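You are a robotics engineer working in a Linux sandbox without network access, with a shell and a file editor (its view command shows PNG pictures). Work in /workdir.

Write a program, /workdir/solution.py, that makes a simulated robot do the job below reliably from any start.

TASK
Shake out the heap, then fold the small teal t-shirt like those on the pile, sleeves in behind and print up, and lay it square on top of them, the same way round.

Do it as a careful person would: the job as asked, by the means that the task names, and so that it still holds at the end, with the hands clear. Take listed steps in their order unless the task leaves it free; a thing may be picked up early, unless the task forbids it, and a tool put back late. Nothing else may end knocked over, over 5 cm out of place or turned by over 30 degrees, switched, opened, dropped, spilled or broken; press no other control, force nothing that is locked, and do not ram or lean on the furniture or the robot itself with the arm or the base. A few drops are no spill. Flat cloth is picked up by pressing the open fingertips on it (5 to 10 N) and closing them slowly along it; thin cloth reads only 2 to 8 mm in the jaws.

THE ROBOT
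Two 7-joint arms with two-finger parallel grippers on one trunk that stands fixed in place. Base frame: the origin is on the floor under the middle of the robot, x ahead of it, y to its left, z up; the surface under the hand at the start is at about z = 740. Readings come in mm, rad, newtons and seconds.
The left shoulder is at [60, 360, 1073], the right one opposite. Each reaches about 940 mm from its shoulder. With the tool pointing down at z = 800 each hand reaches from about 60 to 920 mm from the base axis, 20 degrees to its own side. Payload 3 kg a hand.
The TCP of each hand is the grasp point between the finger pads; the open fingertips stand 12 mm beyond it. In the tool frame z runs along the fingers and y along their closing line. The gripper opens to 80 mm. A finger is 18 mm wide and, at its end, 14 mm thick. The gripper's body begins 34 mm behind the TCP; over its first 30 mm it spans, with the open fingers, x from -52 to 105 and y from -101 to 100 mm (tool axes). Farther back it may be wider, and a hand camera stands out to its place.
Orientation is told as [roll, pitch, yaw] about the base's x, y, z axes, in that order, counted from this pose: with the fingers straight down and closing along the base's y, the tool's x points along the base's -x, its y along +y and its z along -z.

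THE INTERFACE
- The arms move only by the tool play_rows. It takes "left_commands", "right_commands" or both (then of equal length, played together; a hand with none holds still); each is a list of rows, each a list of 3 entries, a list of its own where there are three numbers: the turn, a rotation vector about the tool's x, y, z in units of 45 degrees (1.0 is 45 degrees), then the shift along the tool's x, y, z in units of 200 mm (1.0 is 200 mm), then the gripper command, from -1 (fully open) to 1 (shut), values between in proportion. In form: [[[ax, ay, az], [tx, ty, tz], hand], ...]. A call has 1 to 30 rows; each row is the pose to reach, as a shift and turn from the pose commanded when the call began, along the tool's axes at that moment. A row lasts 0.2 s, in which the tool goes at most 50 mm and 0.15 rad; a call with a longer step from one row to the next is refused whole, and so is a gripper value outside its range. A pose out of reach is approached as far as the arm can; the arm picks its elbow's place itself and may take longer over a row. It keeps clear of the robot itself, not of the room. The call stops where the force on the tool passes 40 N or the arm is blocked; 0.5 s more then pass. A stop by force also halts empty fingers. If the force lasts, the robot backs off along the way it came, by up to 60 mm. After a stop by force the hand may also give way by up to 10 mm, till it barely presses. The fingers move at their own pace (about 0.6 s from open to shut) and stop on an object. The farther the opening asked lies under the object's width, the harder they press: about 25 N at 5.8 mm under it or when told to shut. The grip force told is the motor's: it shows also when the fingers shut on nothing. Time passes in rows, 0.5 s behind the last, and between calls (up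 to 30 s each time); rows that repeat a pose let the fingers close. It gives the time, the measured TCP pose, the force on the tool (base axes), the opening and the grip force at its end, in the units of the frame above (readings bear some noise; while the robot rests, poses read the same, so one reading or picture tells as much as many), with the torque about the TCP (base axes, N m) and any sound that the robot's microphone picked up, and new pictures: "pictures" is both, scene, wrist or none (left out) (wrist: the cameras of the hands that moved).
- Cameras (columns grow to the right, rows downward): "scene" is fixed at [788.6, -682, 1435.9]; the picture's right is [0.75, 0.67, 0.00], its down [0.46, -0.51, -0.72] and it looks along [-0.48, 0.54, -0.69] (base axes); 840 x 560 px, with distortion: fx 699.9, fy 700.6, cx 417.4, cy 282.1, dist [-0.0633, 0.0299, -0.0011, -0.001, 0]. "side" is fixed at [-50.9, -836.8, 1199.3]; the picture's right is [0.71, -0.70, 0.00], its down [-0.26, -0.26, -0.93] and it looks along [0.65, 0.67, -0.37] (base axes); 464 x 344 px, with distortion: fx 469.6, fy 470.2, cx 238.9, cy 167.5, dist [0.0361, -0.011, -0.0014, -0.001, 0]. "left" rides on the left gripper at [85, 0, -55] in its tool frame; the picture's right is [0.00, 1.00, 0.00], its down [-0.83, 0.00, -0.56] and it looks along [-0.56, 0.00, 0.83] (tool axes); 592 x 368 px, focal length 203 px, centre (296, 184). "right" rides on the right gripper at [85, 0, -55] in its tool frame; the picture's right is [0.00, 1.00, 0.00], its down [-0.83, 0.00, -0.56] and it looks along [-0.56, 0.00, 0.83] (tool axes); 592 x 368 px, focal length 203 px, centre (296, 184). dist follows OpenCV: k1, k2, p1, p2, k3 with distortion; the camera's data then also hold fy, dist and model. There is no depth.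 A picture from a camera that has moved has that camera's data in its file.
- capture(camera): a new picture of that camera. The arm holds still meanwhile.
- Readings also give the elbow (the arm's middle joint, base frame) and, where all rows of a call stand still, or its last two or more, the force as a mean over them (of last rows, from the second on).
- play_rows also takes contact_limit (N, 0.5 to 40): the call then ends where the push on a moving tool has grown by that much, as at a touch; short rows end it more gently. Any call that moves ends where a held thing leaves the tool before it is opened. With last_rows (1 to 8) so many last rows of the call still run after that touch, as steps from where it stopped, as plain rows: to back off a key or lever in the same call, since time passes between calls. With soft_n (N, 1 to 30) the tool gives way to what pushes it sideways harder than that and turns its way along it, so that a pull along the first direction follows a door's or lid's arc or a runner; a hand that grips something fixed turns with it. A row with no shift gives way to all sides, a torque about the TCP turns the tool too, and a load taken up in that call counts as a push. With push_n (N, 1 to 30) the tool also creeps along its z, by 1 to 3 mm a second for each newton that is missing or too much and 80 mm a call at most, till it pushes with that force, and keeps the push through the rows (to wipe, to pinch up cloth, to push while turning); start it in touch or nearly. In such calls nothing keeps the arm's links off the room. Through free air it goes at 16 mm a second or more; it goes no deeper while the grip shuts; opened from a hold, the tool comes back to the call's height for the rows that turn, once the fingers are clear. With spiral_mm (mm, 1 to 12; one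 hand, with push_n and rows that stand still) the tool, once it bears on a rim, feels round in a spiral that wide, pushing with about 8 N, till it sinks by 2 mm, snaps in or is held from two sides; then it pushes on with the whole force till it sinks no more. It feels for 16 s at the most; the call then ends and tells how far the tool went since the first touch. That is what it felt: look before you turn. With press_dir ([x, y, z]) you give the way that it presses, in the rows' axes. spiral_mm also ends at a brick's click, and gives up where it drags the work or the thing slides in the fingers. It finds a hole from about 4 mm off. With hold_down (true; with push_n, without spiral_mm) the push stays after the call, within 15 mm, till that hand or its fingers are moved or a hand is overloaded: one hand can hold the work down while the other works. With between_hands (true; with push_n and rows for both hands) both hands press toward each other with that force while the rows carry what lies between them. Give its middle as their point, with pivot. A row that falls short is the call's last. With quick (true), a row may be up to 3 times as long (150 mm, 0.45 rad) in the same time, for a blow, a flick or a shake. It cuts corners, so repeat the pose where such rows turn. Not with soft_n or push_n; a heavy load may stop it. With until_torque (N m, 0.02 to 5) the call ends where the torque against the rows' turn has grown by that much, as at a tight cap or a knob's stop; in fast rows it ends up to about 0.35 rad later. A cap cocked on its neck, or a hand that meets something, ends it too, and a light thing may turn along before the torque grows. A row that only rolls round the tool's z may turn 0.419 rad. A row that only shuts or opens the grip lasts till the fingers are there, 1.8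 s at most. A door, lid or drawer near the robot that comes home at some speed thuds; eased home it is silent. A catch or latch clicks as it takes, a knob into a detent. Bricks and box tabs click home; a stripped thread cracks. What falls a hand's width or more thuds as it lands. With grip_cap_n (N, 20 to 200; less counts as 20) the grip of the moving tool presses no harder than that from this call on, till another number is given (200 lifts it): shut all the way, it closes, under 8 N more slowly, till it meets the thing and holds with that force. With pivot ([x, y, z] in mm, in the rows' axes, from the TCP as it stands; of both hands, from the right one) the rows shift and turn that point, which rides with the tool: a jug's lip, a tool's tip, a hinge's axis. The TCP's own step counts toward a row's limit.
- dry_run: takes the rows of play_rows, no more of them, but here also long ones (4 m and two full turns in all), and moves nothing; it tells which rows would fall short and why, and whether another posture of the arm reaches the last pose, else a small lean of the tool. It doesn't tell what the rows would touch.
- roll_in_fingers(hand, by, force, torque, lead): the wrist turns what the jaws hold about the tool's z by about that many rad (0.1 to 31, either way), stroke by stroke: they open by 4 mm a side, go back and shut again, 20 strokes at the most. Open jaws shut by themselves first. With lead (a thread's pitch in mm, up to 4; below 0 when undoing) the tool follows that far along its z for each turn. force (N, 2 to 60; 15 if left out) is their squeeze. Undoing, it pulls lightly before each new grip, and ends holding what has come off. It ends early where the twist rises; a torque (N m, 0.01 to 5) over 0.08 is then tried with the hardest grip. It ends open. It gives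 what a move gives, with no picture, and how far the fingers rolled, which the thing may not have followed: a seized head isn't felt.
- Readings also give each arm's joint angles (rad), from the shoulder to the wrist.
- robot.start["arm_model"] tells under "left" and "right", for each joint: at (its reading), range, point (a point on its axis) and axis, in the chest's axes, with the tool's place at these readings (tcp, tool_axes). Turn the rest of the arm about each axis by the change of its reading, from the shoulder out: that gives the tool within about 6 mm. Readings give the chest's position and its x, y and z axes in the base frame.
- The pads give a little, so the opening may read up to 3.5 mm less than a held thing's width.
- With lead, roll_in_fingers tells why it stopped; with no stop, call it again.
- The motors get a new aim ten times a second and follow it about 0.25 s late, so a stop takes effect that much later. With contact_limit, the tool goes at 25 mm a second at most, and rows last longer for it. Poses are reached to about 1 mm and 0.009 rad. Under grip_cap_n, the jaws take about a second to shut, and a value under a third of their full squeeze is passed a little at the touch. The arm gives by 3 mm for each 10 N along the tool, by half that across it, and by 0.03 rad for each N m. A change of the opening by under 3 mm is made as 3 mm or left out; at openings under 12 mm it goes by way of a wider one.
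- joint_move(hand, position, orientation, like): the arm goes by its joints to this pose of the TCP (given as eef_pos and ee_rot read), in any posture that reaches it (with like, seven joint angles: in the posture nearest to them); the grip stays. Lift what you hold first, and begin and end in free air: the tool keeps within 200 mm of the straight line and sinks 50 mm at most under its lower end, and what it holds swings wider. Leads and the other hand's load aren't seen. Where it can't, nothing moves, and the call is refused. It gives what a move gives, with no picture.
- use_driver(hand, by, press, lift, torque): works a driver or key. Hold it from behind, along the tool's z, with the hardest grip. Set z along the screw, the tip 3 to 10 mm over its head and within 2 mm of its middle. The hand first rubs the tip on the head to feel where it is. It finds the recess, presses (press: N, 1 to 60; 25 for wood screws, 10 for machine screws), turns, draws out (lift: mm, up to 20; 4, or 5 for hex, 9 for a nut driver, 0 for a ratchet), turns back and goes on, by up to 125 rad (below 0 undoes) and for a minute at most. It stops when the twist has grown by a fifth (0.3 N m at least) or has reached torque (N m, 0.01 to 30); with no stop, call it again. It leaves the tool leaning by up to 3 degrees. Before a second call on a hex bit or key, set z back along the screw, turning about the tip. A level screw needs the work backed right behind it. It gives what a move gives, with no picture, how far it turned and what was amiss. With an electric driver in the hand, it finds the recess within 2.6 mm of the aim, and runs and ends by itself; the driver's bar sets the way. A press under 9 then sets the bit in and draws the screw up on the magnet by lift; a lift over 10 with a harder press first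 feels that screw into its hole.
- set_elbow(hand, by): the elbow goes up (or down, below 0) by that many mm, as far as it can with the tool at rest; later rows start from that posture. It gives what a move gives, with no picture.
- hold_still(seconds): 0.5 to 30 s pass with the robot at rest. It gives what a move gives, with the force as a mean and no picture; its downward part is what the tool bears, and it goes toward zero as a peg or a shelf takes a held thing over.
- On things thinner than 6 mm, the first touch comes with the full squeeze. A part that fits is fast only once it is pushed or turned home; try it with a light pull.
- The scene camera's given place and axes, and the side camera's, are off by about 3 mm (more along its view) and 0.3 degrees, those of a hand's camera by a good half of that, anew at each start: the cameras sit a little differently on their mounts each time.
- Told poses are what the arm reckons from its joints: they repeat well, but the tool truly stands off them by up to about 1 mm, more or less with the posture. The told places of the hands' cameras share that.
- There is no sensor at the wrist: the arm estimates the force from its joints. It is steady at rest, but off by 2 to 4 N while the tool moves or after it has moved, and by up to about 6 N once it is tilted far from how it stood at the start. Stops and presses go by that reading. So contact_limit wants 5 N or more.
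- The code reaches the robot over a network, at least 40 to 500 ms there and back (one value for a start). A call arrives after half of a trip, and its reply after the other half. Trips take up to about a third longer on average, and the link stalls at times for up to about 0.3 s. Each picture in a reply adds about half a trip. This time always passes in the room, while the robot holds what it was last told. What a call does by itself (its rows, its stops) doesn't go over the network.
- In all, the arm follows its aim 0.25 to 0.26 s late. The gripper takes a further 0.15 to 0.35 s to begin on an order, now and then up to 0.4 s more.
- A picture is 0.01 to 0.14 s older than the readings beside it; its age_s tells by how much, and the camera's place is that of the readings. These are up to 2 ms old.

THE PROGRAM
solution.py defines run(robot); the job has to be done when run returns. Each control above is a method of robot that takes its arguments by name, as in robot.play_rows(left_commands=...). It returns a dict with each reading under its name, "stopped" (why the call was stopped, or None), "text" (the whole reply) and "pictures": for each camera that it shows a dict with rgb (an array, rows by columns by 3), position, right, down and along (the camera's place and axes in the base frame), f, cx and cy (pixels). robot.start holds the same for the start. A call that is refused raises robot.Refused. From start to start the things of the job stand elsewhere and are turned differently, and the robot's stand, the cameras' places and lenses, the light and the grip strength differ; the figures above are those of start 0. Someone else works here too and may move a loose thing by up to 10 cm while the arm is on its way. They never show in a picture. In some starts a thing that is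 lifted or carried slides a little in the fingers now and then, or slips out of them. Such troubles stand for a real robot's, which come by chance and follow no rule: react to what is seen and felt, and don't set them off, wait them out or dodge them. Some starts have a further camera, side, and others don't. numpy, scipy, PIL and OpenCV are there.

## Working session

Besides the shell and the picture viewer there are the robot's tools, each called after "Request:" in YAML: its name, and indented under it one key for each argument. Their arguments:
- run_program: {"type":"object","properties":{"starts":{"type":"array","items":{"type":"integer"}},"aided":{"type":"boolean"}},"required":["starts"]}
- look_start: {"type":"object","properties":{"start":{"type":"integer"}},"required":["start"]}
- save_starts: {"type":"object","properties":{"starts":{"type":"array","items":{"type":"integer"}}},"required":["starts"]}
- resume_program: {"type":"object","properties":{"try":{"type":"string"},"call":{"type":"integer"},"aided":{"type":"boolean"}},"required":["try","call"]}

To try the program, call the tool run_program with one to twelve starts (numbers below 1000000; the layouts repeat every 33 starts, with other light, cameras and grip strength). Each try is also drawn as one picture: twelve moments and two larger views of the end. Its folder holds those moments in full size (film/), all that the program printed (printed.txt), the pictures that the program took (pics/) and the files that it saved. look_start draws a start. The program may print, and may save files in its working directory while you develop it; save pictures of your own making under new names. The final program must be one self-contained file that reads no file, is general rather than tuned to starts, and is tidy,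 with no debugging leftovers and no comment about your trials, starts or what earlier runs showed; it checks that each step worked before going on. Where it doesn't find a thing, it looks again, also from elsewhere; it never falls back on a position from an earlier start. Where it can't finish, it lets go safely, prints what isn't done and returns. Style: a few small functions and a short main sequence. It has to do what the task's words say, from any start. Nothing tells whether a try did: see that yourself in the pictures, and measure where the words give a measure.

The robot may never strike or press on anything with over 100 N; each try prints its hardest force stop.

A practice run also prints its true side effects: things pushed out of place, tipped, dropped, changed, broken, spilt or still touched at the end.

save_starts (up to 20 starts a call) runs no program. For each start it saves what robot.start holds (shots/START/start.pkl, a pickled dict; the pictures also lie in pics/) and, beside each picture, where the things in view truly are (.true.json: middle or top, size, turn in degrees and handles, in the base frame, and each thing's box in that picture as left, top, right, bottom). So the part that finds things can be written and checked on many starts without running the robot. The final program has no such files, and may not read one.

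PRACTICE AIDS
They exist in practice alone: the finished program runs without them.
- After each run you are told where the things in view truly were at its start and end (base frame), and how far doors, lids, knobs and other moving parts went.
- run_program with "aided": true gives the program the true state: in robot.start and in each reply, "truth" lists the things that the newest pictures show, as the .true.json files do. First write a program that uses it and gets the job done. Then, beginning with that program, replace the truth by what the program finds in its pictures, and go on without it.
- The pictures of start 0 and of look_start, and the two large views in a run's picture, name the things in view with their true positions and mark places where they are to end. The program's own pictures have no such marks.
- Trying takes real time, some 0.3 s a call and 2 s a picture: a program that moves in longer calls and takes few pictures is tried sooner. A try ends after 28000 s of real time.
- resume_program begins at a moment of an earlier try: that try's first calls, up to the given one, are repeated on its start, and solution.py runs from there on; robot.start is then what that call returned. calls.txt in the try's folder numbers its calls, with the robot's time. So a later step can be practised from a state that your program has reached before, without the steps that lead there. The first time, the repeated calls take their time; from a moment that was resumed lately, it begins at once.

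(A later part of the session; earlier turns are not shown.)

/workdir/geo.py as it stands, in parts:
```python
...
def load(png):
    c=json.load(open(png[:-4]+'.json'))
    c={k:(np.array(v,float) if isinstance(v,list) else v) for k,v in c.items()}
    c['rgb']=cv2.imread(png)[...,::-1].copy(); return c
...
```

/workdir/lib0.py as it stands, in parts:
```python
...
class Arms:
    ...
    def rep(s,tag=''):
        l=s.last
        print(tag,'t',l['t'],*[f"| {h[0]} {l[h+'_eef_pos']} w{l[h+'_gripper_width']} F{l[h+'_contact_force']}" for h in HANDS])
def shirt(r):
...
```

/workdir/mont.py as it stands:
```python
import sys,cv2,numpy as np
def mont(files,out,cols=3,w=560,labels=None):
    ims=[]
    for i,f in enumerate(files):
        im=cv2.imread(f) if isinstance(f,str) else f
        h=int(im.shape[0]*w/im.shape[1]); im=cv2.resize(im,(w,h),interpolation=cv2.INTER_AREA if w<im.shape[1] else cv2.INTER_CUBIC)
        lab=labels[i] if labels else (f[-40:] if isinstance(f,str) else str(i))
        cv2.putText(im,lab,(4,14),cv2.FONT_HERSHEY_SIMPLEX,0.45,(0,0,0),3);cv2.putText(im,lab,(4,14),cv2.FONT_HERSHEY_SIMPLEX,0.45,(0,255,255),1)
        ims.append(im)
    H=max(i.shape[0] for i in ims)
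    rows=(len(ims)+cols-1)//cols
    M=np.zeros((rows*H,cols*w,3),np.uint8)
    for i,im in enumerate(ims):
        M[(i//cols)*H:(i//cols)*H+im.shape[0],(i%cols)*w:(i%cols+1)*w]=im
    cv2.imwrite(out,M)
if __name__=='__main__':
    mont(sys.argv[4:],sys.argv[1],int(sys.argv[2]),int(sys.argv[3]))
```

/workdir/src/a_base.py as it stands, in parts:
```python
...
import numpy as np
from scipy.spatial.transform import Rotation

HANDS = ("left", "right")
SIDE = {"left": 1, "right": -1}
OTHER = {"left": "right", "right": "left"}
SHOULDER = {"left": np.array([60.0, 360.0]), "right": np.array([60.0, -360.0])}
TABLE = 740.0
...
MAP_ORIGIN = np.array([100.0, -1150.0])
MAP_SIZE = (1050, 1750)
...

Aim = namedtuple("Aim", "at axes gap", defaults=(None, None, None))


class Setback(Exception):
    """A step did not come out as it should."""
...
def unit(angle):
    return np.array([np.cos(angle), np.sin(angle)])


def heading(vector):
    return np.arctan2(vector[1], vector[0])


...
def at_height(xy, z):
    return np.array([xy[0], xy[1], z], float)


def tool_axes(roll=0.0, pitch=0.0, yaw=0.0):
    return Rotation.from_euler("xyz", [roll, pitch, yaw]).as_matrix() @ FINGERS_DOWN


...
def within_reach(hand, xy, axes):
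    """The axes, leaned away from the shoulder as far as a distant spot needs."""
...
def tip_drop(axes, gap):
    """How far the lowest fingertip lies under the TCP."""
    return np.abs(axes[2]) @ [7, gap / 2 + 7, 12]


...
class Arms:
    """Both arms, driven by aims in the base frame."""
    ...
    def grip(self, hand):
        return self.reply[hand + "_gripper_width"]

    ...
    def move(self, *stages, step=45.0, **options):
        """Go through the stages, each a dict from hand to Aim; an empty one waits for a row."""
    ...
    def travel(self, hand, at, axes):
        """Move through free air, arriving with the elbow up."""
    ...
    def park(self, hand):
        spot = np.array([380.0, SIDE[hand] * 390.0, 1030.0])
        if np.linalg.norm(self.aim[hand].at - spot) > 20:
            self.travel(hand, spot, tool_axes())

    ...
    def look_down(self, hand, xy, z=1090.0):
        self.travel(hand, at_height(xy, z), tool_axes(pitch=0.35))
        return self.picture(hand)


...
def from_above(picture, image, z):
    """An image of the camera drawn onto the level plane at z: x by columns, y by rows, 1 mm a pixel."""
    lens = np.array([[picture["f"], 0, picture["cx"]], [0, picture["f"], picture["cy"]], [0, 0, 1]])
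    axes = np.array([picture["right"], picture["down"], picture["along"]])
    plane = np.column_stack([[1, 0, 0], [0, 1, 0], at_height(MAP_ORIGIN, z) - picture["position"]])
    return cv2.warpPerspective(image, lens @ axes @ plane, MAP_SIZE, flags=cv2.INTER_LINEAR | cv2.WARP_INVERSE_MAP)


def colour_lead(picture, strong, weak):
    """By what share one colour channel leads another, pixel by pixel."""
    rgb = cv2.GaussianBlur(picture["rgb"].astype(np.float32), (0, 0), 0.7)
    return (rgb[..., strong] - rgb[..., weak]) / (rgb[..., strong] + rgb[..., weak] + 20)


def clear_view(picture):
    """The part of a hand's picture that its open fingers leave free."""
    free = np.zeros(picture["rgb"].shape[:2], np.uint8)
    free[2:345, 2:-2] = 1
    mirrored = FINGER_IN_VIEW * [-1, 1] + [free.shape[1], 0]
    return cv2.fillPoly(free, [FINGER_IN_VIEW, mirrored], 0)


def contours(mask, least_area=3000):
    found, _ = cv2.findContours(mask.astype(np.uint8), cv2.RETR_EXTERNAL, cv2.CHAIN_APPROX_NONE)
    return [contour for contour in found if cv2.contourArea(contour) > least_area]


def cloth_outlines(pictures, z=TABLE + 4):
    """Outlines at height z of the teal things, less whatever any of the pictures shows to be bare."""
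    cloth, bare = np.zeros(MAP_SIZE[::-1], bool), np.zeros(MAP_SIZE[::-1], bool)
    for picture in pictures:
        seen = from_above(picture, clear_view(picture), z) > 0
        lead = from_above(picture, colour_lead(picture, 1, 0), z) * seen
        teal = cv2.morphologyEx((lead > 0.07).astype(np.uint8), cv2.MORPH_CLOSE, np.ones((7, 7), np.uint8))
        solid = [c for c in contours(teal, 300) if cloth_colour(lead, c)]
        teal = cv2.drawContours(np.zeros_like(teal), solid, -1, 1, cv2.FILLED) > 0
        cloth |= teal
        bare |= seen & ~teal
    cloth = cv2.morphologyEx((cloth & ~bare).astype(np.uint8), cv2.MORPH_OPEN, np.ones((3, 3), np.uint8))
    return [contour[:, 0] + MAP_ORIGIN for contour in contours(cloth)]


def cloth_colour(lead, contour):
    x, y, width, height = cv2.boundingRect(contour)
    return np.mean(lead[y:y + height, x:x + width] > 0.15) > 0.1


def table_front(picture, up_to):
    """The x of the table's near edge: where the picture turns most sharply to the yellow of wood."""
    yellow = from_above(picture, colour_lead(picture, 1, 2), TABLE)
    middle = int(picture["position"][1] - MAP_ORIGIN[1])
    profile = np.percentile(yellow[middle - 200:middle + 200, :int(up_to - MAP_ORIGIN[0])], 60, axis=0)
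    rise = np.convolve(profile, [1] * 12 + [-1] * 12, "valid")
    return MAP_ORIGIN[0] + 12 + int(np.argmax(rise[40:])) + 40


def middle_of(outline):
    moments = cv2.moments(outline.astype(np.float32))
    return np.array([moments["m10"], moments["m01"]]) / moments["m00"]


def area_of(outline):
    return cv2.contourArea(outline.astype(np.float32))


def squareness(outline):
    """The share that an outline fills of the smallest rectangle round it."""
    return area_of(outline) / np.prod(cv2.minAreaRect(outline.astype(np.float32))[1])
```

Request:
run_program:
  starts: [0,7,8,9,14,16,18,26,30,32,6,17]

```text
start 0: the program ran to its end; ended at 13 s after 10 calls; force stops 0; side effects: none; picture: runs/018_start0/film.png
truly, at the start (base frame, mm): small teal t-shirt middle [437.0, -487.0, 774.0], its own corners (two of the hem, then the upper outer ends) [[535.0, -458.0, 743.0], [443.0, -452.0, 741.0], [370.0, -413.0, 744.0], [468.0, -584.0, 741.0]], the middle of its top edge [341.0, -525.0, 751.0], 23% lying open; folded teal t-shirt middle [430.0, -768.0, 774.0], turned -86.0 degrees; folded teal t-shirt middle [436.0, -762.0, 754.0], turned -89.0 degrees; shirt board middle [435.0, -764.0, 742.0], turned -88.0 degrees; wooden greeting tag middle [774.0, 65.0, 769.0], turned -90.0 degrees
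truly, at the end (base frame, mm): small teal t-shirt middle [437.0, -487.0, 774.0], its own corners (two of the hem, then the upper outer ends) [[535.0, -458.0, 743.0], [443.0, -452.0, 741.0], [370.0, -413.0, 744.0], [468.0, -584.0, 741.0]], the middle of its top edge [341.0, -525.0, 751.0], 23% lying open; folded teal t-shirt middle [430.0, -768.0, 774.0], turned -86.0 degrees; folded teal t-shirt middle [436.0, -762.0, 754.0], turned -89.0 degrees; shirt board middle [435.0, -764.0, 742.0], turned -88.0 degrees
[(array([ 439., -494.]), 25556.5, np.float64(0.73)), (array([ 438., -792.]), 33409.5, np.float64(0.88))]
front 330.0 341.0
12.8

start 7: the program ran to its end; ended at 15 s after 10 calls; force stops 0; side effects: none; picture: runs/018_start7/film.png
truly, at the start (base frame, mm): small teal t-shirt middle [688.0, -91.0, 774.0], its own corners (two of the hem, then the upper outer ends) [[787.0, -65.0, 743.0], [695.0, -56.0, 741.0], [624.0, -15.0, 744.0], [716.0, -188.0, 745.0]], the middle of its top edge [591.0, -126.0, 751.0], 23% lying open; folded teal t-shirt middle [602.0, -294.0, 774.0], turned -84.0 degrees; folded teal t-shirt middle [608.0, -286.0, 754.0], turned -87.0 degrees; shirt board middle [607.0, -290.0, 742.0], turned -85.0 degrees
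truly, at the end (base frame, mm): small teal t-shirt middle [688.0, -91.0, 774.0], its own corners (two of the hem, then the upper outer ends) [[787.0, -65.0, 743.0], [695.0, -56.0, 741.0], [624.0, -15.0, 744.0], [716.0, -188.0, 745.0]], the middle of its top edge [591.0, -126.0, 751.0], 23% lying open; folded teal t-shirt middle [602.0, -294.0, 774.0], turned -84.0 degrees; folded teal t-shirt middle [608.0, -286.0, 754.0], turned -87.0 degrees; shirt board middle [607.0, -290.0, 742.0], turned -85.0 degrees; flowered tea towel middle [1004.0, -440.0, 760.0], its own corners [[1124.0, -444.0, 741.0], [1042.0, -388.0, 741.0], [888.0, -488.0, 741.0], [973.0, -387.0, 769.0]], 17% lying open
[(array([694., -96.]), 23801.0, np.float64(0.71)), (array([ 601., -299.]), 31005.5, np.float64(0.89))]
front 426.0 428.0
13.6

start 8: the program ran to its end; ended at 14 s after 10 calls; force stops 0; side effects: none; picture: runs/018_start8/film.png
truly, at the start (base frame, mm): small teal t-shirt middle [468.0, -481.0, 774.0], its own corners (two of the hem, then the upper outer ends) [[564.0, -445.0, 743.0], [471.0, -446.0, 741.0], [396.0, -412.0, 744.0], [506.0, -575.0, 741.0]], the middle of its top edge [376.0, -526.0, 751.0], 23% lying open; folded teal t-shirt middle [424.0, -776.0, 774.0], turned -122.0 degrees; folded teal t-shirt middle [426.0, -772.0, 754.0], turned -125.0 degrees; shirt board middle [431.0, -776.0, 742.0], turned -124.0 degrees; wooden greeting tag middle [774.0, 65.0, 769.0], turned -90.0 degrees
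truly, at the end (base frame, mm): small teal t-shirt middle [468.0, -481.0, 774.0], its own corners (two of the hem, then the upper outer ends) [[564.0, -445.0, 743.0], [471.0, -446.0, 741.0], [396.0, -412.0, 744.0], [506.0, -575.0, 741.0]], the middle of its top edge [376.0, -526.0, 751.0], 23% lying open; folded teal t-shirt middle [424.0, -776.0, 774.0], turned -122.0 degrees; folded teal t-shirt middle [426.0, -772.0, 754.0], turned -125.0 degrees; shirt board middle [431.0, -776.0, 742.0], turned -124.0 degrees
[(array([ 468., -489.]), 26105.5, np.float64(0.71)), (array([ 432., -799.]), 32629.5, np.float64(0.74))]
front 330.0 346.0
12.9

start 9: the program ran to its end; ended at 18 s after 12 calls; force stops 0; side effects: none; picture: runs/018_start9/film.png
truly, at the start (base frame, mm): small teal t-shirt middle [493.0, -446.0, 774.0], its own corners (two of the hem, then the upper outer ends) [[588.0, -407.0, 743.0], [495.0, -410.0, 741.0], [419.0, -379.0, 744.0], [534.0, -539.0, 741.0]], the middle of its top edge [402.0, -493.0, 751.0], 23% lying open
truly, at the end (base frame, mm): small teal t-shirt middle [493.0, -446.0, 774.0], its own corners (two of the hem, then the upper outer ends) [[588.0, -407.0, 743.0], [495.0, -410.0, 741.0], [419.0, -379.0, 744.0], [534.0, -539.0, 741.0]], the middle of its top edge [402.0, -493.0, 751.0], 23% lying open; folded teal t-shirt middle [606.0, -715.0, 774.0], turned -79.0 degrees; folded teal t-shirt middle [611.0, -706.0, 754.0], turned -82.0 degrees; shirt board middle [611.0, -711.0, 742.0], turned -80.0 degrees
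[(array([ 493., -456.]), 26401.5, np.float64(0.72)), (array([ 604., -738.]), 40130.0, np.float64(0.9))]
front 331.0 347.0
16.7

start 14: the program ran to its end; ended at 6 s after 6 calls; force stops 0; side effects: none; picture: runs/018_start14/film.png
truly, at the start (base frame, mm): small teal t-shirt middle [566.0, -187.0, 774.0], its own corners (two of the hem, then the upper outer ends) [[664.0, -159.0, 743.0], [572.0, -152.0, 741.0], [500.0, -112.0, 744.0], [598.0, -283.0, 746.0]], the middle of its top edge [470.0, -224.0, 751.0], 23% lying open; folded teal t-shirt middle [543.0, -388.0, 775.0], turned -86.0 degrees; folded teal t-shirt middle [548.0, -381.0, 754.0], turned -88.0 degrees; shirt board middle [548.0, -384.0, 742.0], turned -87.0 degrees; gift tray middle [922.0, 115.0, 755.0], turned -90.0 degrees
truly, at the end (base frame, mm): small teal t-shirt middle [566.0, -187.0, 774.0], its own corners (two of the hem, then the upper outer ends) [[664.0, -159.0, 743.0], [572.0, -152.0, 741.0], [500.0, -112.0, 744.0], [598.0, -283.0, 746.0]], the middle of its top edge [470.0, -224.0, 751.0], 23% lying open; folded teal t-shirt middle [543.0, -388.0, 775.0], turned -86.0 degrees; folded teal t-shirt middle [548.0, -381.0, 754.0], turned -88.0 degrees; shirt board middle [548.0, -384.0, 742.0], turned -87.0 degrees; flowered tea towel middle [854.0, -541.0, 760.0], its own corners [[974.0, -544.0, 741.0], [892.0, -488.0, 741.0], [738.0, -588.0, 741.0], [823.0, -487.0, 769.0]], 17% lying open; wooden greeting tag middle [824.0, 365.0, 769.0], turned -90.0 degrees
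[(array([ 551., -309.]), 57591.5, np.float64(0.72))]
6.0

start 16: the program ran to its end; ended at 13 s after 10 calls; force stops 0; side effects: none; picture: runs/018_start16/film.png
truly, at the start (base frame, mm): small teal t-shirt middle [737.0, -220.0, 774.0], its own corners (two of the hem, then the upper outer ends) [[824.0, -166.0, 743.0], [733.0, -185.0, 741.0], [653.0, -166.0, 744.0], [793.0, -305.0, 741.0]], the middle of its top edge [655.0, -282.0, 751.0], 23% lying open; folded teal t-shirt middle [700.0, -492.0, 774.0], turned -66.0 degrees; folded teal t-shirt middle [701.0, -482.0, 754.0], turned -68.0 degrees
truly, at the end (base frame, mm): small teal t-shirt middle [737.0, -220.0, 774.0], its own corners (two of the hem, then the upper outer ends) [[824.0, -166.0, 743.0], [733.0, -185.0, 741.0], [653.0, -166.0, 744.0], [793.0, -305.0, 741.0]], the middle of its top edge [655.0, -282.0, 751.0], 23% lying open; folded teal t-shirt middle [700.0, -492.0, 774.0], turned -66.0 degrees; folded teal t-shirt middle [701.0, -482.0, 754.0], turned -68.0 degrees; shirt board middle [703.0, -487.0, 742.0], turned -67.0 degrees; cream basket middle [1132.0, -245.0, 785.0], turned -90.0 degrees
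[(array([ 743., -222.]), 24985.0, np.float64(0.64)), (array([ 700., -502.]), 34251.5, np.float64(0.89))]
front 480.0 481.0
12.6

start 18: the program crashed; ended at 6 s after 5 calls; force stops 0; side effects: none; picture: runs/018_start18/film.png
truly, at the start (base frame, mm): small teal t-shirt middle [693.0, -97.0, 774.0], its own corners (two of the hem, then the upper outer ends) [[789.0, -63.0, 743.0], [696.0, -62.0, 741.0], [622.0, -27.0, 744.0], [729.0, -192.0, 741.0]], the middle of its top edge [599.0, -140.0, 751.0], 23% lying open
truly, at the end (base frame, mm): small teal t-shirt middle [693.0, -97.0, 774.0], its own corners (two of the hem, then the upper outer ends) [[789.0, -63.0, 743.0], [696.0, -62.0, 741.0], [622.0, -27.0, 744.0], [729.0, -192.0, 741.0]], the middle of its top edge [599.0, -140.0, 751.0], 23% lying open; folded teal t-shirt middle [819.0, -377.0, 774.0], turned -105.0 degrees; folded teal t-shirt middle [823.0, -374.0, 754.0], turned -107.0 degrees; shirt board middle [825.0, -375.0, 742.0], turned -106.0 degrees
[(array([701., -99.]), 25516.0, np.float64(0.72)), (array([ 830., -383.]), 32580.5, np.float64(0.89))]
front 528.0 528.0
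Traceback (most recent call last):
  File "solution.py", line 240, in run
    D['pile']=arms.look_down('right',pile,1030)
              ~~~~~~~~~~~~~~^^^^^^^^^^^^^^^^^^^
  File "solution.py", line 156, in look_down
    self.travel(hand, at_height(xy, z), tool_axes(pitch=0.35))
    ~~~~~~~~~~~^^^^^^^^^^^^^^^^^^^^^^^^^^^^^^^^^^^^^^^^^^^^^^^
  File "solution.py", line 139, in travel
    self.reply = self.robot.joint_move(hand=hand, position=[float(v) for v in at],
                 ~~~~~~~~~~~~~~~~~~~~~^^^^^^^^^^^^^^^^^^^^^^^^^^^^^^^^^^^^^^^^^^^^
Refused: it found no way there; nothing moved

start 26: the program ran to its end; ended at 17 s after 12 calls; force stops 0; side effects: none; picture: runs/018_start26/film.png
truly, at the start (base frame, mm): small teal t-shirt middle [528.0, -339.0, 774.0], its own corners (two of the hem, then the upper outer ends) [[626.0, -311.0, 743.0], [534.0, -304.0, 741.0], [462.0, -264.0, 744.0], [558.0, -436.0, 741.0]], the middle of its top edge [432.0, -376.0, 751.0], 23% lying open; folded teal t-shirt middle [480.0, -607.0, 774.0], turned -57.0 degrees; folded teal t-shirt middle [480.0, -602.0, 754.0], turned -59.0 degrees; shirt board middle [482.0, -601.0, 742.0], turned -58.0 degrees
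truly, at the end (base frame, mm): small teal t-shirt middle [528.0, -339.0, 774.0], its own corners (two of the hem, then the upper outer ends) [[626.0, -311.0, 743.0], [534.0, -304.0, 741.0], [462.0, -264.0, 744.0], [558.0, -436.0, 741.0]], the middle of its top edge [432.0, -376.0, 751.0], 23% lying open; folded teal t-shirt middle [480.0, -607.0, 774.0], turned -57.0 degrees; folded teal t-shirt middle [480.0, -602.0, 754.0], turned -59.0 degrees; shirt board middle [482.0, -601.0, 742.0], turned -58.0 degrees
[(array([ 531., -343.]), 24090.5, np.float64(0.68)), (array([ 474., -620.]), 37042.0, np.float64(0.9))]
front 328.0 347.0
15.7

start 30: the program ran to its end; ended at 13 s after 10 calls; force stops 0; side effects: none; picture: runs/018_start30/film.png
truly, at the start (base frame, mm): small teal t-shirt middle [491.0, -365.0, 774.0], its own corners (two of the hem, then the upper outer ends) [[584.0, -323.0, 743.0], [491.0, -329.0, 741.0], [414.0, -301.0, 744.0], [535.0, -456.0, 741.0]], the middle of its top edge [401.0, -416.0, 751.0], 23% lying open; folded teal t-shirt middle [527.0, -679.0, 774.0], turned -107.0 degrees; wooden greeting tag middle [774.0, 165.0, 769.0], turned -90.0 degrees
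truly, at the end (base frame, mm): small teal t-shirt middle [491.0, -365.0, 774.0], its own corners (two of the hem, then the upper outer ends) [[584.0, -323.0, 743.0], [491.0, -329.0, 741.0], [414.0, -301.0, 744.0], [535.0, -456.0, 741.0]], the middle of its top edge [401.0, -416.0, 751.0], 23% lying open; folded teal t-shirt middle [527.0, -679.0, 774.0], turned -107.0 degrees; folded teal t-shirt middle [530.0, -676.0, 754.0], turned -110.0 degrees; shirt board middle [533.0, -677.0, 742.0], turned -109.0 degrees; cream basket middle [882.0, -395.0, 785.0], turned -90.0 degrees
[(array([ 493., -367.]), 25110.0, np.float64(0.69)), (array([ 523., -692.]), 38184.5, np.float64(0.91))]
front 329.0 349.0
12.4

start 32: the program ran to its end; ended at 13 s after 10 calls; force stops 0; side effects: none; picture: runs/018_start32/film.png
truly, at the start (base frame, mm): small teal t-shirt middle [604.0, -57.0, 774.0], its own corners (two of the hem, then the upper outer ends) [[703.0, -34.0, 743.0], [611.0, -22.0, 741.0], [541.0, 21.0, 744.0], [629.0, -155.0, 741.0]], the middle of its top edge [506.0, -90.0, 751.0], 23% lying open; folded teal t-shirt middle [629.0, -376.0, 774.0], turned -125.0 degrees; folded teal t-shirt middle [630.0, -372.0, 754.0], turned -128.0 degrees; shirt board middle [636.0, -376.0, 742.0], turned -126.0 degrees; flowered tea towel middle [904.0, -441.0, 760.0], its own corners [[1024.0, -444.0, 741.0], [942.0, -388.0, 741.0], [788.0, -488.0, 741.0], [873.0, -387.0, 769.0]], 17% lying open
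truly, at the end (base frame, mm): small teal t-shirt middle [604.0, -57.0, 774.0], its own corners (two of the hem, then the upper outer ends) [[703.0, -34.0, 743.0], [611.0, -22.0, 741.0], [541.0, 21.0, 744.0], [629.0, -155.0, 741.0]], the middle of its top edge [506.0, -90.0, 751.0], 23% lying open; folded teal t-shirt middle [629.0, -376.0, 774.0], turned -125.0 degrees; folded teal t-shirt middle [630.0, -372.0, 754.0], turned -128.0 degrees; shirt board middle [636.0, -376.0, 742.0], turned -126.0 degrees; cream basket middle [982.0, -95.0, 785.0], turned -90.0 degrees
[(array([607., -58.]), 23195.5, np.float64(0.69)), (array([ 637., -385.]), 29571.5, np.float64(0.89))]
front 328.0 347.0
11.7

start 6: the program ran to its end; ended at 14 s after 10 calls; force stops 0; side effects: none; picture: runs/018_start6/film.png
truly, at the start (base frame, mm): small teal t-shirt middle [497.0, -69.0, 774.0], its own corners (two of the hem, then the upper outer ends) [[592.0, -32.0, 743.0], [500.0, -34.0, 741.0], [424.0, -1.0, 744.0], [536.0, -163.0, 741.0]], the middle of its top edge [405.0, -115.0, 751.0], 23% lying open; folded teal t-shirt middle [402.0, -331.0, 774.0], turned -76.0 degrees; folded teal t-shirt middle [406.0, -321.0, 754.0], turned -79.0 degrees; shirt board middle [406.0, -326.0, 742.0], turned -77.0 degrees; gift tray middle [872.0, 215.0, 755.0], turned -90.0 degrees; flowered tea towel middle [804.0, -441.0, 760.0], its own corners [[924.0, -444.0, 741.0], [842.0, -388.0, 741.0], [688.0, -488.0, 741.0], [773.0, -387.0, 769.0]], 17% lying open; wooden greeting tag middle [774.0, 465.0, 769.0], turned -90.0 degrees; cream basket middle [882.0, -95.0, 785.0], turned -90.0 degrees; long-stemmed paper rose middle [957.0, 405.0, 799.0], turned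 -90.0 degrees; posy block middle [862.0, 465.0, 766.0], turned -90.0 degrees
truly, at the end (base frame, mm): small teal t-shirt middle [497.0, -69.0, 774.0], its own corners (two of the hem, then the upper outer ends) [[592.0, -32.0, 743.0], [500.0, -34.0, 741.0], [424.0, -1.0, 744.0], [536.0, -163.0, 741.0]], the middle of its top edge [405.0, -115.0, 751.0], 23% lying open; folded teal t-shirt middle [402.0, -331.0, 774.0], turned -76.0 degrees; folded teal t-shirt middle [406.0, -321.0, 754.0], turned -79.0 degrees; shirt board middle [406.0, -326.0, 742.0], turned -77.0 degrees; cream basket middle [882.0, -95.0, 785.0], turned -90.0 degrees
[(array([497., -70.]), 23883.5, np.float64(0.69)), (array([ 413., -330.]), 25098.0, np.float64(0.82))]
front 328.0 347.0
12.9

start 17: the program ran to its end; ended at 13 s after 10 calls; force stops 0; side effects: none; picture: runs/018_start17/film.png
truly, at the start (base frame, mm): small teal t-shirt middle [400.0, -168.0, 774.0], its own corners (two of the hem, then the upper outer ends) [[492.0, -125.0, 743.0], [400.0, -132.0, 741.0], [323.0, -104.0, 744.0], [444.0, -259.0, 741.0]], the middle of its top edge [310.0, -219.0, 751.0], 23% lying open; folded teal t-shirt middle [499.0, -430.0, 774.0], turned -82.0 degrees; folded teal t-shirt middle [504.0, -421.0, 754.0], turned -84.0 degrees; shirt board middle [503.0, -426.0, 742.0], turned -83.0 degrees; gift tray middle [872.0, 115.0, 755.0], turned -90.0 degrees
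truly, at the end (base frame, mm): small teal t-shirt middle [400.0, -168.0, 774.0], its own corners (two of the hem, then the upper outer ends) [[492.0, -125.0, 743.0], [400.0, -132.0, 741.0], [323.0, -104.0, 744.0], [444.0, -259.0, 741.0]], the middle of its top edge [310.0, -219.0, 751.0], 23% lying open; folded teal t-shirt middle [499.0, -430.0, 774.0], turned -82.0 degrees; folded teal t-shirt middle [504.0, -421.0, 754.0], turned -84.0 degrees; shirt board middle [503.0, -426.0, 742.0], turned -83.0 degrees
[(array([ 406., -176.]), 22581.5, np.float64(0.65)), (array([ 490., -440.]), 33814.5, np.float64(0.88))]
front 323.0 152.0
12.5
```

```bash
cd /workdir; ls -l --time-style=full-iso runs/*/views.pkl
```

```text
-rw-r--r-- 1 agent agent 3269833 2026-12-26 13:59:31.899317962 +0000 runs/018_start0/views.pkl
-rw-r--r-- 1 agent agent 1308030 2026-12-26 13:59:42.241910255 +0000 runs/018_start14/views.pkl
-rw-r--r-- 1 agent agent 3269833 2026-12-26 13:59:31.673355085 +0000 runs/018_start16/views.pkl
-rw-r--r-- 1 agent agent 3269833 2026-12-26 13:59:01.682991983 +0000 runs/018_start17/views.pkl
-rw-r--r-- 1 agent agent 3269833 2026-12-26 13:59:43.042288077 +0000 runs/018_start26/views.pkl
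-rw-r--r-- 1 agent agent 3269833 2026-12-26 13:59:09.394338833 +0000 runs/018_start30/views.pkl
-rw-r--r-- 1 agent agent 3269833 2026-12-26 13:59:03.024501843 +0000 runs/018_start32/views.pkl
-rw-r--r-- 1 agent agent 3269833 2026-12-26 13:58:52.292001066 +0000 runs/018_start6/views.pkl
-rw-r--r-- 1 agent agent 3269833 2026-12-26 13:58:54.150488642 +0000 runs/018_start7/views.pkl
-rw-r--r-- 1 agent agent 3269833 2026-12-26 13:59:31.629326278 +0000 runs/018_start8/views.pkl
-rw-r--r-- 1 agent agent 3269833 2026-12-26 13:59:34.486845177 +0000 runs/018_start9/views.pkl
```

```bash
cd /workdir; cat > tmp/h.py <<'E'
import sys; sys.path.insert(0,'/workdir'); sys.path.insert(0,'/workdir/src')
from a_base import *
import pickle,glob
from mont import mont
ims=[];lab=[]
def crop(im,c,r):
    x,y=(np.array(c)-MAP_ORIGIN).astype(int)
    im=cv2.copyMakeBorder(im,r,r,r,r,0)[y:y+2*r,x:x+2*r]
    return np.ascontiguousarray(im.transpose(1,0,2)[::-1,::-1])
for f in sorted(glob.glob('runs/018*/views.pkl')):
    D=pickle.load(open(f,'rb'))
    if 'heap' not in D: continue
    c=(D['heap'][0]['position']+D['heap'][1]['position'])[:2]/2
    O=cloth_outlines(D['heap'])
    for p in D['heap']:
        im=from_above(p,p['rgb'][...,::-1].copy(),744)
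        cv2.polylines(im,[(o-MAP_ORIGIN).astype(np.int32) for o in O],True,(0,0,255),1)
        ims.append(crop(im,c,170)); lab.append(f[5:17])
mont(ims[:18],'tmp/a.png',6,320,lab)
E
python tmp/h.py
```

```text
(no output)
```

View /workdir/tmp/a.png

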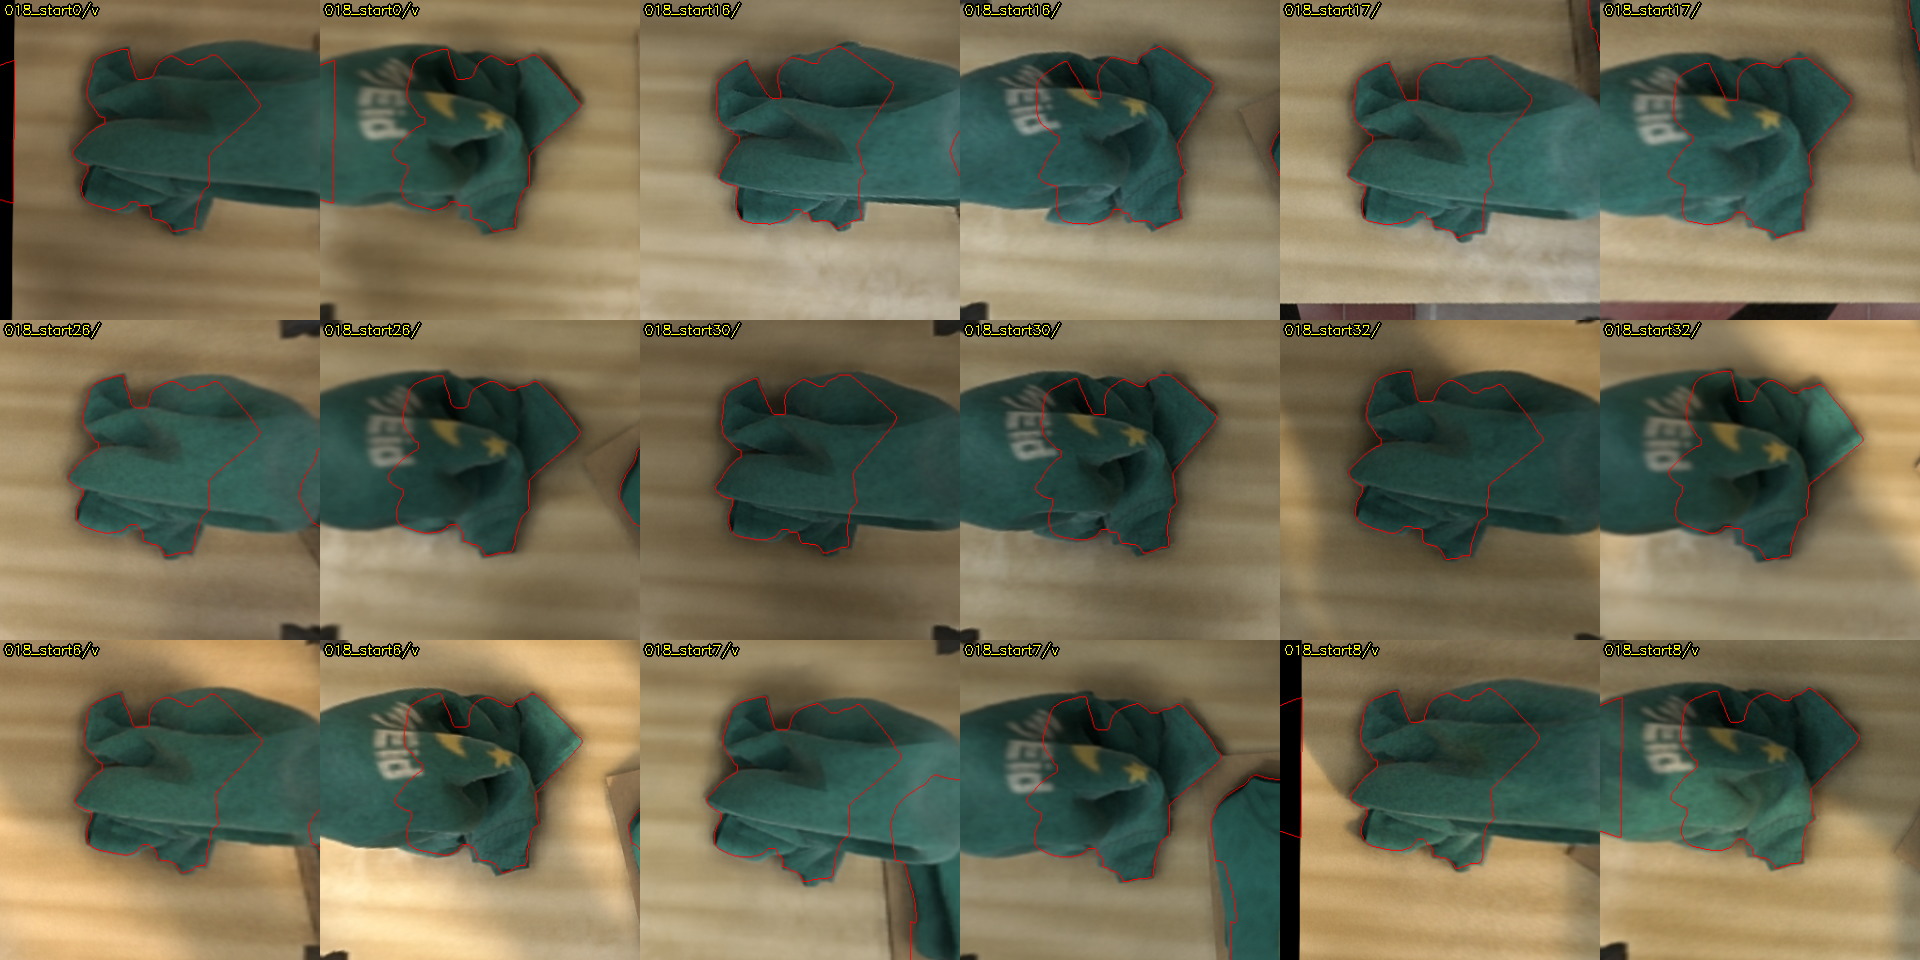

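```bash
cd /workdir; python - <<'E'
s=open('src/a_base.py').read()
s=s.replace("from scipy.spatial.transform import Rotation\n","from scipy.spatial import cKDTree\nfrom scipy.spatial.transform import Rotation\n")
s=s.replace('''Aim = namedtuple("Aim", "at axes gap", defaults=(None, None, None))
''','''# Half the flat shirt as (up from the hem, out from the middle).
HEM_CORNER, ARMPIT, CUFF, SLEEVE_TIP, SHOULDER_SEAM, COLLAR_TIP, NAPE = HALF_SHIRT = np.array(
    [[0, 144], [232, 147], [222, 183], [287, 230], [348, 118], [382, 49], [360, 0]], float)

Aim = namedtuple("Aim", "at axes gap", defaults=(None, None, None))
''')
a=s.index("def cloth_outlines"); b=s.index("def cloth_colour")
s=s[:a]+'''def cloth_map(pictures, z=TABLE + 4):
    """Where teal things are at height z, less whatever any of the pictures shows to be bare."""
    cloth, bare = np.zeros(MAP_SIZE[::-1], bool), np.zeros(MAP_SIZE[::-1], bool)
    for picture in pictures:
        seen = from_above(picture, clear_view(picture), z) > 0
        lead = from_above(picture, colour_lead(picture, 1, 0), z) * seen
        teal = cv2.morphologyEx((lead > 0.07).astype(np.uint8), cv2.MORPH_CLOSE, disc(4))
        solid = [contour for contour in contours(teal, 300) if cloth_colour(lead, contour)]
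        teal = cv2.drawContours(np.zeros_like(teal), solid, -1, 1, cv2.FILLED) > 0
        cloth |= teal
        bare |= seen & ~teal
    return cv2.morphologyEx((cloth & ~bare).astype(np.uint8), cv2.MORPH_OPEN, disc(1))


def disc(radius):
    return cv2.getStructuringElement(cv2.MORPH_ELLIPSE, (2 * radius + 1, 2 * radius + 1))


def outlines(mask):
    return [contour[:, 0] + MAP_ORIGIN for contour in contours(mask)]


def filled(outline):
    return cv2.fillPoly(np.zeros(MAP_SIZE[::-1], np.uint8), [np.int32(outline - MAP_ORIGIN)], 1)


'''+s[b:]
a=s.index("def table_front"); b=s.index("def middle_of")
s=s[:a]+'''def table_front(picture):
    """The x of the table's near edge: where the picture turns most sharply to the yellow of wood."""
    x, y = np.int32(picture["position"][:2] - MAP_ORIGIN)
    first = max(x - 190, 0)
    yellow = from_above(picture, colour_lead(picture, 1, 2), TABLE)[y - 100:y + 100, first:x + 400]
    rise = np.convolve(np.percentile(yellow, 60, axis=0), [1] * 12 + [-1] * 12, "valid")
    return MAP_ORIGIN[0] + first + 12 + np.argmax(rise)


'''+s[b:]
s=s.replace('''        self.travel(hand, at_height(xy, z), tool_axes(pitch=0.35))''','''        out = np.asarray(xy) - SHOULDER[hand]
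        self.travel(hand, at_height(SHOULDER[hand] + out * min(1, 630 / np.linalg.norm(out)), z), tool_axes(pitch=0.35))''')
open('src/a_base.py','w').write(s)
E
cat > src/b_spread.py <<'E'


class Frame:
    """A place on the table with an up direction (towards the collar) and a left one."""

    def __init__(self, origin, angle):
        self.origin, self.angle = np.asarray(origin, float), angle
        self.up, self.left = unit(angle), unit(angle + np.pi / 2)

    def place(self, points):
        return self.origin + np.asarray(points) @ [self.up, self.left]

    def local(self, points):
        return (np.asarray(points) - self.origin) @ np.transpose([self.up, self.left])


def shirt_edge():
    """Points all round the flat shirt, about 5 mm apart."""
    corners = np.vstack([HALF_SHIRT, HALF_SHIRT[-2::-1] * [1, -1], HALF_SHIRT[:1]])
    return np.vstack([np.linspace(a, b, int(np.linalg.norm(b - a) / 5), endpoint=False)
                      for a, b in zip(corners, corners[1:])])


def settle(model, outline, frame):
    """Shift and turn the frame till the model's points lie on the outline; gives it and their distances."""
    tree = cKDTree(outline)
    for scale in np.geomspace(40, 5, 30):
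        distance, index = tree.query(frame.place(model))
        weight = 1 / (1 + (distance / scale) ** 2) ** 2
        own, seen = (np.average(points, 0, weight) for points in (model, outline[index]))
        spread = ((model - own) * weight[:, None]).T @ (outline[index] - seen)
        angle = np.arctan2(spread[0, 1] - spread[1, 0], spread[0, 0] + spread[1, 1])
        frame = Frame(seen - Frame([0, 0], angle).place(own), angle)
    return frame, tree.query(frame.place(model))[0]


def fit_shirt(outline):
    """The frame at the middle of the hem in which most of the shirt's edge lies on the outline."""
    edge, middle = shirt_edge(), middle_of(outline)
    fits = [settle(edge, outline, Frame(middle - unit(angle) * 180, angle)) for angle in np.arange(12) * np.pi / 6]
    return max(fits, key=lambda fit: np.sum(fit[1] < 7))


def far_ends(outline):
    """Spots just inside the two tips of an outline that lie farthest apart from left to right."""
    hull = cv2.convexHull(outline.astype(np.float32))[:, 0]
    between = hull[:, None] - hull[None]
    score = np.linalg.norm(between, axis=2) + 0.15 * between[..., 1]
    inside = np.argwhere(filled(outline))[:, ::-1] + MAP_ORIGIN
    tips = hull[list(np.unravel_index(np.argmax(score), score.shape))]
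    return {hand: inside[np.linalg.norm(inside - tip, axis=1) < 42].mean(0) for hand, tip in zip(HANDS, tips)}


# ---------------------------------------------------------------- finding things

class Table:
    """What is known of the table: its near edge, the pile, and where the shirt was last seen."""

    def __init__(self, arms):
        self.arms = arms
        arms.park("right")
        self.front = table_front(arms.look_down("left", [430, 130]))
        arms.park("left")
        spot, pictures = np.array([self.front + 250, -380.0]), []
        for shift in ([0, 0], [0, 130], [-110, 0], [110, 0], [0, 260]):
            pictures.append(arms.look_down("right", spot + shift))
            cores = outlines(cv2.morphologyEx(cloth_map(pictures[-2:], TABLE + 30), cv2.MORPH_OPEN, disc(35)))
            if len(pictures) > 1 and len(cores) == 2:
                heap, self.pile = sorted(cores, key=lambda core: area_of(core) * squareness(core))
                self.shirt_at = middle_of(heap)
                self.lane = min(max(0.0, self.pile[:, 1].max() + 325), self.pile[:, 1].max() + 540)
                return
            if cores:
                spot = np.mean([middle_of(core) for core in cores], 0)
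        raise Setback("the heap and the pile were not found")

    def shirt_in(self, pictures):
        """The outline of the loose shirt, or None."""
        pile = cv2.dilate(filled(cv2.boxPoints(cv2.minAreaRect(self.pile.astype(np.float32)))), disc(8))
        found = outlines(cv2.morphologyEx(cloth_map(pictures) & (1 - pile), cv2.MORPH_OPEN, disc(2)))
        found = [outline for outline in found if area_of(outline) > 12000]
        if not found:
            return None
        outline = min(found, key=lambda outline: np.linalg.norm(middle_of(outline) - self.shirt_at))
        self.shirt_at = middle_of(outline)
        return outline

    def look_at_shirt(self, hand="left"):
        """The shirt's outline from above, and the picture."""
        for hand in (hand, OTHER[hand], hand):
            self.arms.park(OTHER[hand])
            spot = self.shirt_at.copy()
            picture = self.arms.look_down(hand, spot + [60, 0])
            outline = self.shirt_in([picture])
            if outline is not None and np.linalg.norm(self.shirt_at - spot) < 110:
                return outline, picture
        raise Setback("the shirt was not found")


# ---------------------------------------------------------------- taking hold

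def facing(hand, xy, across=np.pi / 2, lean=0.0, tip=0.0):
    """Axes for two hands that work side by side along the heading across, cameras outward."""
    yaw = across - np.pi * (hand == "left")
    return within_reach(hand, xy, tool_axes(roll=SIDE[hand] * tip, pitch=-lean, yaw=yaw))


def come_down(arms, holds, clearance):
    """Lower open fingers till their tips are that clear of the table; holds gives an Aim for each hand."""
    def above(height):
        return {hand: Aim(at_height(aim.at, TABLE + clearance + tip_drop(aim.axes, aim.gap) + height), aim.axes, aim.gap)
                for hand, aim in holds.items()}
    arms.move(*(above(height) for height in (45, 18, 7, 3, 0, 0)))


def shut(arms, hands, press=None):
    """Close the fingers, pressing them on the cloth if asked, and make sure that they hold some."""
    close = {hand: Aim(gap=0.0) for hand in hands}
    if press:
        arms.move({}, {}, {}, close, {}, push_n=press)
    else:
        arms.move(close, {})
    check_hold(arms, hands)


def check_hold(arms, hands):
    for hand in hands:
        if arms.grip(hand) < 0.7:
            raise Setback(f"the {hand} hand holds no cloth")


def rise(arms, hands, height, gap=None):
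    return {hand: Aim(arms.aim[hand].at + [0, 0, height], gap=gap) for hand in hands}


def hover_over_ends(arms, table):
    """Bring the hands over the two far ends of the heap, making sure that it still lies there."""
    for _ in range(4):
        for hand in ("right", "left"):
            spot = table.shirt_at + [-20, SIDE[hand] * 190]
            arms.travel(hand, at_height(spot, 930), facing(hand, spot, lean=0.15))
        pictures = [arms.picture(hand) for hand in HANDS]
        outline = table.shirt_in(pictures)
        if outline is None:
            table.look_at_shirt("right")
            continue
        ends = far_ends(outline)
        across = heading(ends["left"] - ends["right"])
        holds = {hand: Aim(ends[hand], facing(hand, ends[hand], across, lean=0.25), 34.0) for hand in HANDS}
        arms.move({hand: Aim(at_height(aim.at, 850), aim.axes) for hand, aim in holds.items()}, {})
        again = table.shirt_in(pictures + [arms.picture(hand) for hand in HANDS])
        if again is not None and area_of(again) > 0.88 * area_of(outline):
            return holds
        arms.move(rise(arms, HANDS, 90))
    raise Setback("the heap does not lie still")


# ---------------------------------------------------------------- shaking out

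def pair(x, y, z, span, tip=0.0):
    """A stage with the hands side by side, span apart."""
    spots = {hand: np.array([x, y + SIDE[hand] * span / 2, z]) for hand in HANDS}
    return {hand: Aim(spot, facing(hand, spot, tip=tip)) for hand, spot in spots.items()}


def span_of(arms):
    return np.linalg.norm(arms.aim["left"].at - arms.aim["right"].at)


def hang_up(arms, table, z):
    arms.move(rise(arms, HANDS, 160), pair(table.front + 60, table.lane, z, max(span_of(arms), 190)), {})
    check_hold(arms, HANDS)


def pull_taut(arms, table, z):
    arms.move(pair(table.front + 60, table.lane, z, 470), contact_limit=7)
    print("taut", span_of(arms), arms.reply["stopped"], [arms.reply[h + "_contact_force"] for h in HANDS])
    arms.move(pair(table.front + 60, table.lane, z, span_of(arms) - 16))


def shake(arms):
    arms.move(*(rise(arms, HANDS, height) for height in (80, -20, 80, -20, 0)), step=140, quick=True)
    check_hold(arms, HANDS)


def lay_out(arms, table, hem, length):
    """Let the hanging shirt's lower edge touch at x = hem and draw the rest out away from the robot."""
    span = span_of(arms)
    arms.move(pair(hem - 30, table.lane, TABLE + length + 25, span), {},
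              pair(hem + length - 15, table.lane, TABLE + 26, span), {}, step=40)
    check_hold(arms, HANDS)
    arms.move({hand: Aim(gap=30.0) for hand in HANDS}, pair(hem + length - 5, table.lane, 850, span + 20))
    table.shirt_at = np.array([hem + length / 2, table.lane])


def shake_by_ends(arms, table):
    come_down(arms, hover_over_ends(arms, table), 6)
    shut(arms, HANDS, press=6)
    hang_up(arms, table, 1110)
    pull_taut(arms, table, 1110)
    shake(arms)
    lay_out(arms, table, table.front + 30, 272)


def shake_by_shoulders(arms, table, frame, outline):
    """Take the shoulders, which lie turned down on the back, and lay the shirt out again by them."""
    own, holds = frame.local(outline), {}
    for hand in HANDS:
        out = SIDE[hand] * 108
        crease = own[np.abs(own[:, 1] - out) < 15, 0].max()
        spot = frame.place([2 * crease - 352 + 5, out])
        holds[hand] = Aim(spot, facing(hand, spot, frame.angle + np.pi / 2, lean=0.1), 46.0)
    for hand in HANDS:
        arms.travel(hand, at_height(holds[hand].at, 880), holds[hand].axes)
    come_down(arms, holds, 6.5)
    shut(arms, HANDS)
    print("shoulders", [arms.grip(h) for h in HANDS])
    hang_up(arms, table, 1140)
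    shake(arms)
    lay_out(arms, table, min(table.front + 25, 510), 345)
E
python - <<'E'
s=open('/workdir/src/b_spread.py').read()
s=s.replace('''arms.move({}, {}, {}, close, {}, push_n=press)''','''arms.move({hand: Aim() for hand in hands}, {}, {}, close, {}, push_n=press)''')
open('/workdir/src/b_spread.py','w').write(s)
E
cat > src/dbg.py <<'E'


# ---- dev only
import pickle, traceback
class Spy:
    def __init__(s,r): s.r=r; s.start=r.start; s.Refused=r.Refused; s.n=0; s.t=0
    def __getattr__(s,k):
        f=getattr(s.r,k)
        def g(**a):
            o=f(**a); s.n+=1; s.t=o.get('t',s.t)
            if o.get('stopped'): print('  [%d] STOP'%s.n,o['stopped'][:110])
            if k=='capture' and o.get('truth'):
                t=o['truth']; t=t.get('things') if isinstance(t,dict) else t
                for x in t:
                    if x['name'].startswith('small'): print('  [%d] t=%.0f'%(s.n,s.t),x['centre'],'top',x['top_z'],'open',x['lies_open'],[list(map(int,c)) for c in x['own_corners']])
            return o
        return g
_k=[0]
def show(picture,tag,lines=(),pts=(),c=None,r=280,z=744):
    im=from_above(picture,np.clip(picture['rgb'][...,::-1]*1.25,0,255).astype(np.uint8),z)
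    cols=[(0,0,255),(0,255,255),(255,0,255)]
    for i,l in enumerate(lines): cv2.polylines(im,[np.int32(np.round(l-MAP_ORIGIN))],True,cols[i%3],1)
    for p in pts: cv2.circle(im,tuple(int(v) for v in np.round(p[:2]-MAP_ORIGIN)),3,(0,128,255),-1)
    if c is None: c=middle_of(lines[0])
    x,y=(np.array(c)-MAP_ORIGIN).astype(int)
    im=cv2.copyMakeBorder(im,r,r,r,r,0)[y:y+2*r,x:x+2*r]
    _k[0]+=1; cv2.imwrite('d%02d_%s.jpg'%(_k[0],tag),np.ascontiguousarray(im.transpose(1,0,2)[::-1,::-1]))
E
cat > exp.py <<'E'

def run(robot):
    robot=Spy(robot); arms=Arms(robot)
    table=Table(arms); print('front',table.front,'lane',table.lane,table.shirt_at,middle_of(table.pile))
    shake_by_ends(arms,table)
    o,p=table.look_at_shirt(); f,d=fit_shirt(o); show(p,'lay1',[o,f.place(shirt_edge())]); print('fit',f.origin,f.angle,np.mean(d<7),'call',robot.n)
    shake_by_shoulders(arms,table,f,o)
    o,p=table.look_at_shirt(); f,d=fit_shirt(o); show(p,'lay2',[o,f.place(shirt_edge())]); print('fit',f.origin,f.angle,np.mean(d<7),'call',robot.n)
E
cat > mk.sh <<'E'
cat src/a_base.py src/b_spread.py $(ls src/c_*.py 2>/dev/null) src/dbg.py exp.py > solution.py; python -c "import ast;ast.parse(open('solution.py').read())"; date
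E
sh mk.sh; cat > tmp/h.py <<'E'
import sys; sys.path.insert(0,'/workdir')
exec(open('/workdir/solution.py').read())
import glob
from mont import mont
import geo
for f in sorted(glob.glob('runs/018*/views.pkl')):
    D=pickle.load(open(f,'rb'))
    cores = outlines(cv2.morphologyEx(cloth_map(D['survey'], TABLE + 30), cv2.MORPH_OPEN, disc(35)))
    print(f,[(middle_of(c).round(),area_of(c),round(squareness(c),2)) for c in cores])
    if 'heap' in D:
        c=(D['heap'][0]['position']+D['heap'][1]['position'])[:2]/2
        o=min(outlines(cloth_map(D['heap'])),key=lambda o:np.linalg.norm(middle_of(o)-c)); e=far_ends(o); print({h:(v-middle_of(o)).round() for h,v in e.items()})
for f in ['runs/010_start2/pics/009_left.png','runs/010_start2/pics/015_left.png']:
    p=geo.load(f); o=max(outlines(cloth_map([p])),key=area_of); import time; t=time.time(); fr,d=fit_shirt(o); print(fr.origin,fr.angle,np.mean(d<7),time.time()-t)
E
python tmp/h.py
```

```text
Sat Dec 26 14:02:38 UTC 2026
runs/018_start0/views.pkl [(array([ 439., -479.]), 16866.5, np.float64(0.79)), (array([ 448., -767.]), 27959.0, np.float64(0.87))]
{'left': array([-54.,  63.]), 'right': array([ 32., -83.])}
runs/018_start14/views.pkl [(array([ 567., -192.]), 19608.5, np.float64(0.73)), (array([ 545., -389.]), 27593.0, np.float64(0.85))]
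runs/018_start16/views.pkl [(array([ 738., -227.]), 17800.5, np.float64(0.75)), (array([ 695., -492.]), 30827.0, np.float64(0.9))]
{'left': array([-69.,  48.]), 'right': array([ 52., -75.])}
runs/018_start17/views.pkl [(array([ 412., -170.]), 16600.0, np.float64(0.74)), (array([ 494., -432.]), 31267.0, np.float64(0.91))]
{'left': array([-65.,  57.]), 'right': array([ 44., -81.])}
runs/018_start26/views.pkl [(array([ 532., -339.]), 16586.0, np.float64(0.79)), (array([ 481., -605.]), 32052.5, np.float64(0.9))]
{'left': array([-52.,  66.]), 'right': array([ 30., -86.])}
runs/018_start30/views.pkl [(array([ 490., -365.]), 18068.5, np.float64(0.82)), (array([ 527., -673.]), 33111.5, np.float64(0.9))]
{'left': array([-62.,  55.]), 'right': array([ 43., -79.])}
runs/018_start32/views.pkl [(array([602., -61.]), 17923.0, np.float64(0.74)), (array([ 630., -376.]), 29642.0, np.float64(0.9))]
{'left': array([-50.,  67.]), 'right': array([ 24., -88.])}
runs/018_start6/views.pkl [(array([490., -69.]), 17639.0, np.float64(0.76)), (array([ 426., -328.]), 21220.5, np.float64(0.86))]
{'left': array([-58.,  60.]), 'right': array([ 37., -82.])}
runs/018_start7/views.pkl [(array([ 690., -100.]), 18516.0, np.float64(0.76)), (array([ 599., -296.]), 29876.0, np.float64(0.9))]
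{'left': array([-54.,  68.]), 'right': array([ 30., -87.])}
runs/018_start8/views.pkl [(array([ 463., -473.]), 16624.0, np.float64(0.77)), (array([ 443., -774.]), 27367.5, np.float64(0.73))]
{'left': array([-58.,  61.]), 'right': array([ 38., -83.])}
runs/018_start9/views.pkl [(array([ 495., -454.]), 21221.5, np.float64(0.8)), (array([ 603., -716.]), 34762.5, np.float64(0.9))]
{'left': array([-61.,  60.]), 'right': array([ 40., -83.])}
[343.92100617  55.11676652] 0.05253059938061796 0.5389830508474577 0.13390493392944336
[374.05638896  68.15259835] -0.0034395763330557524 0.9355932203389831 0.22775816917419434
```

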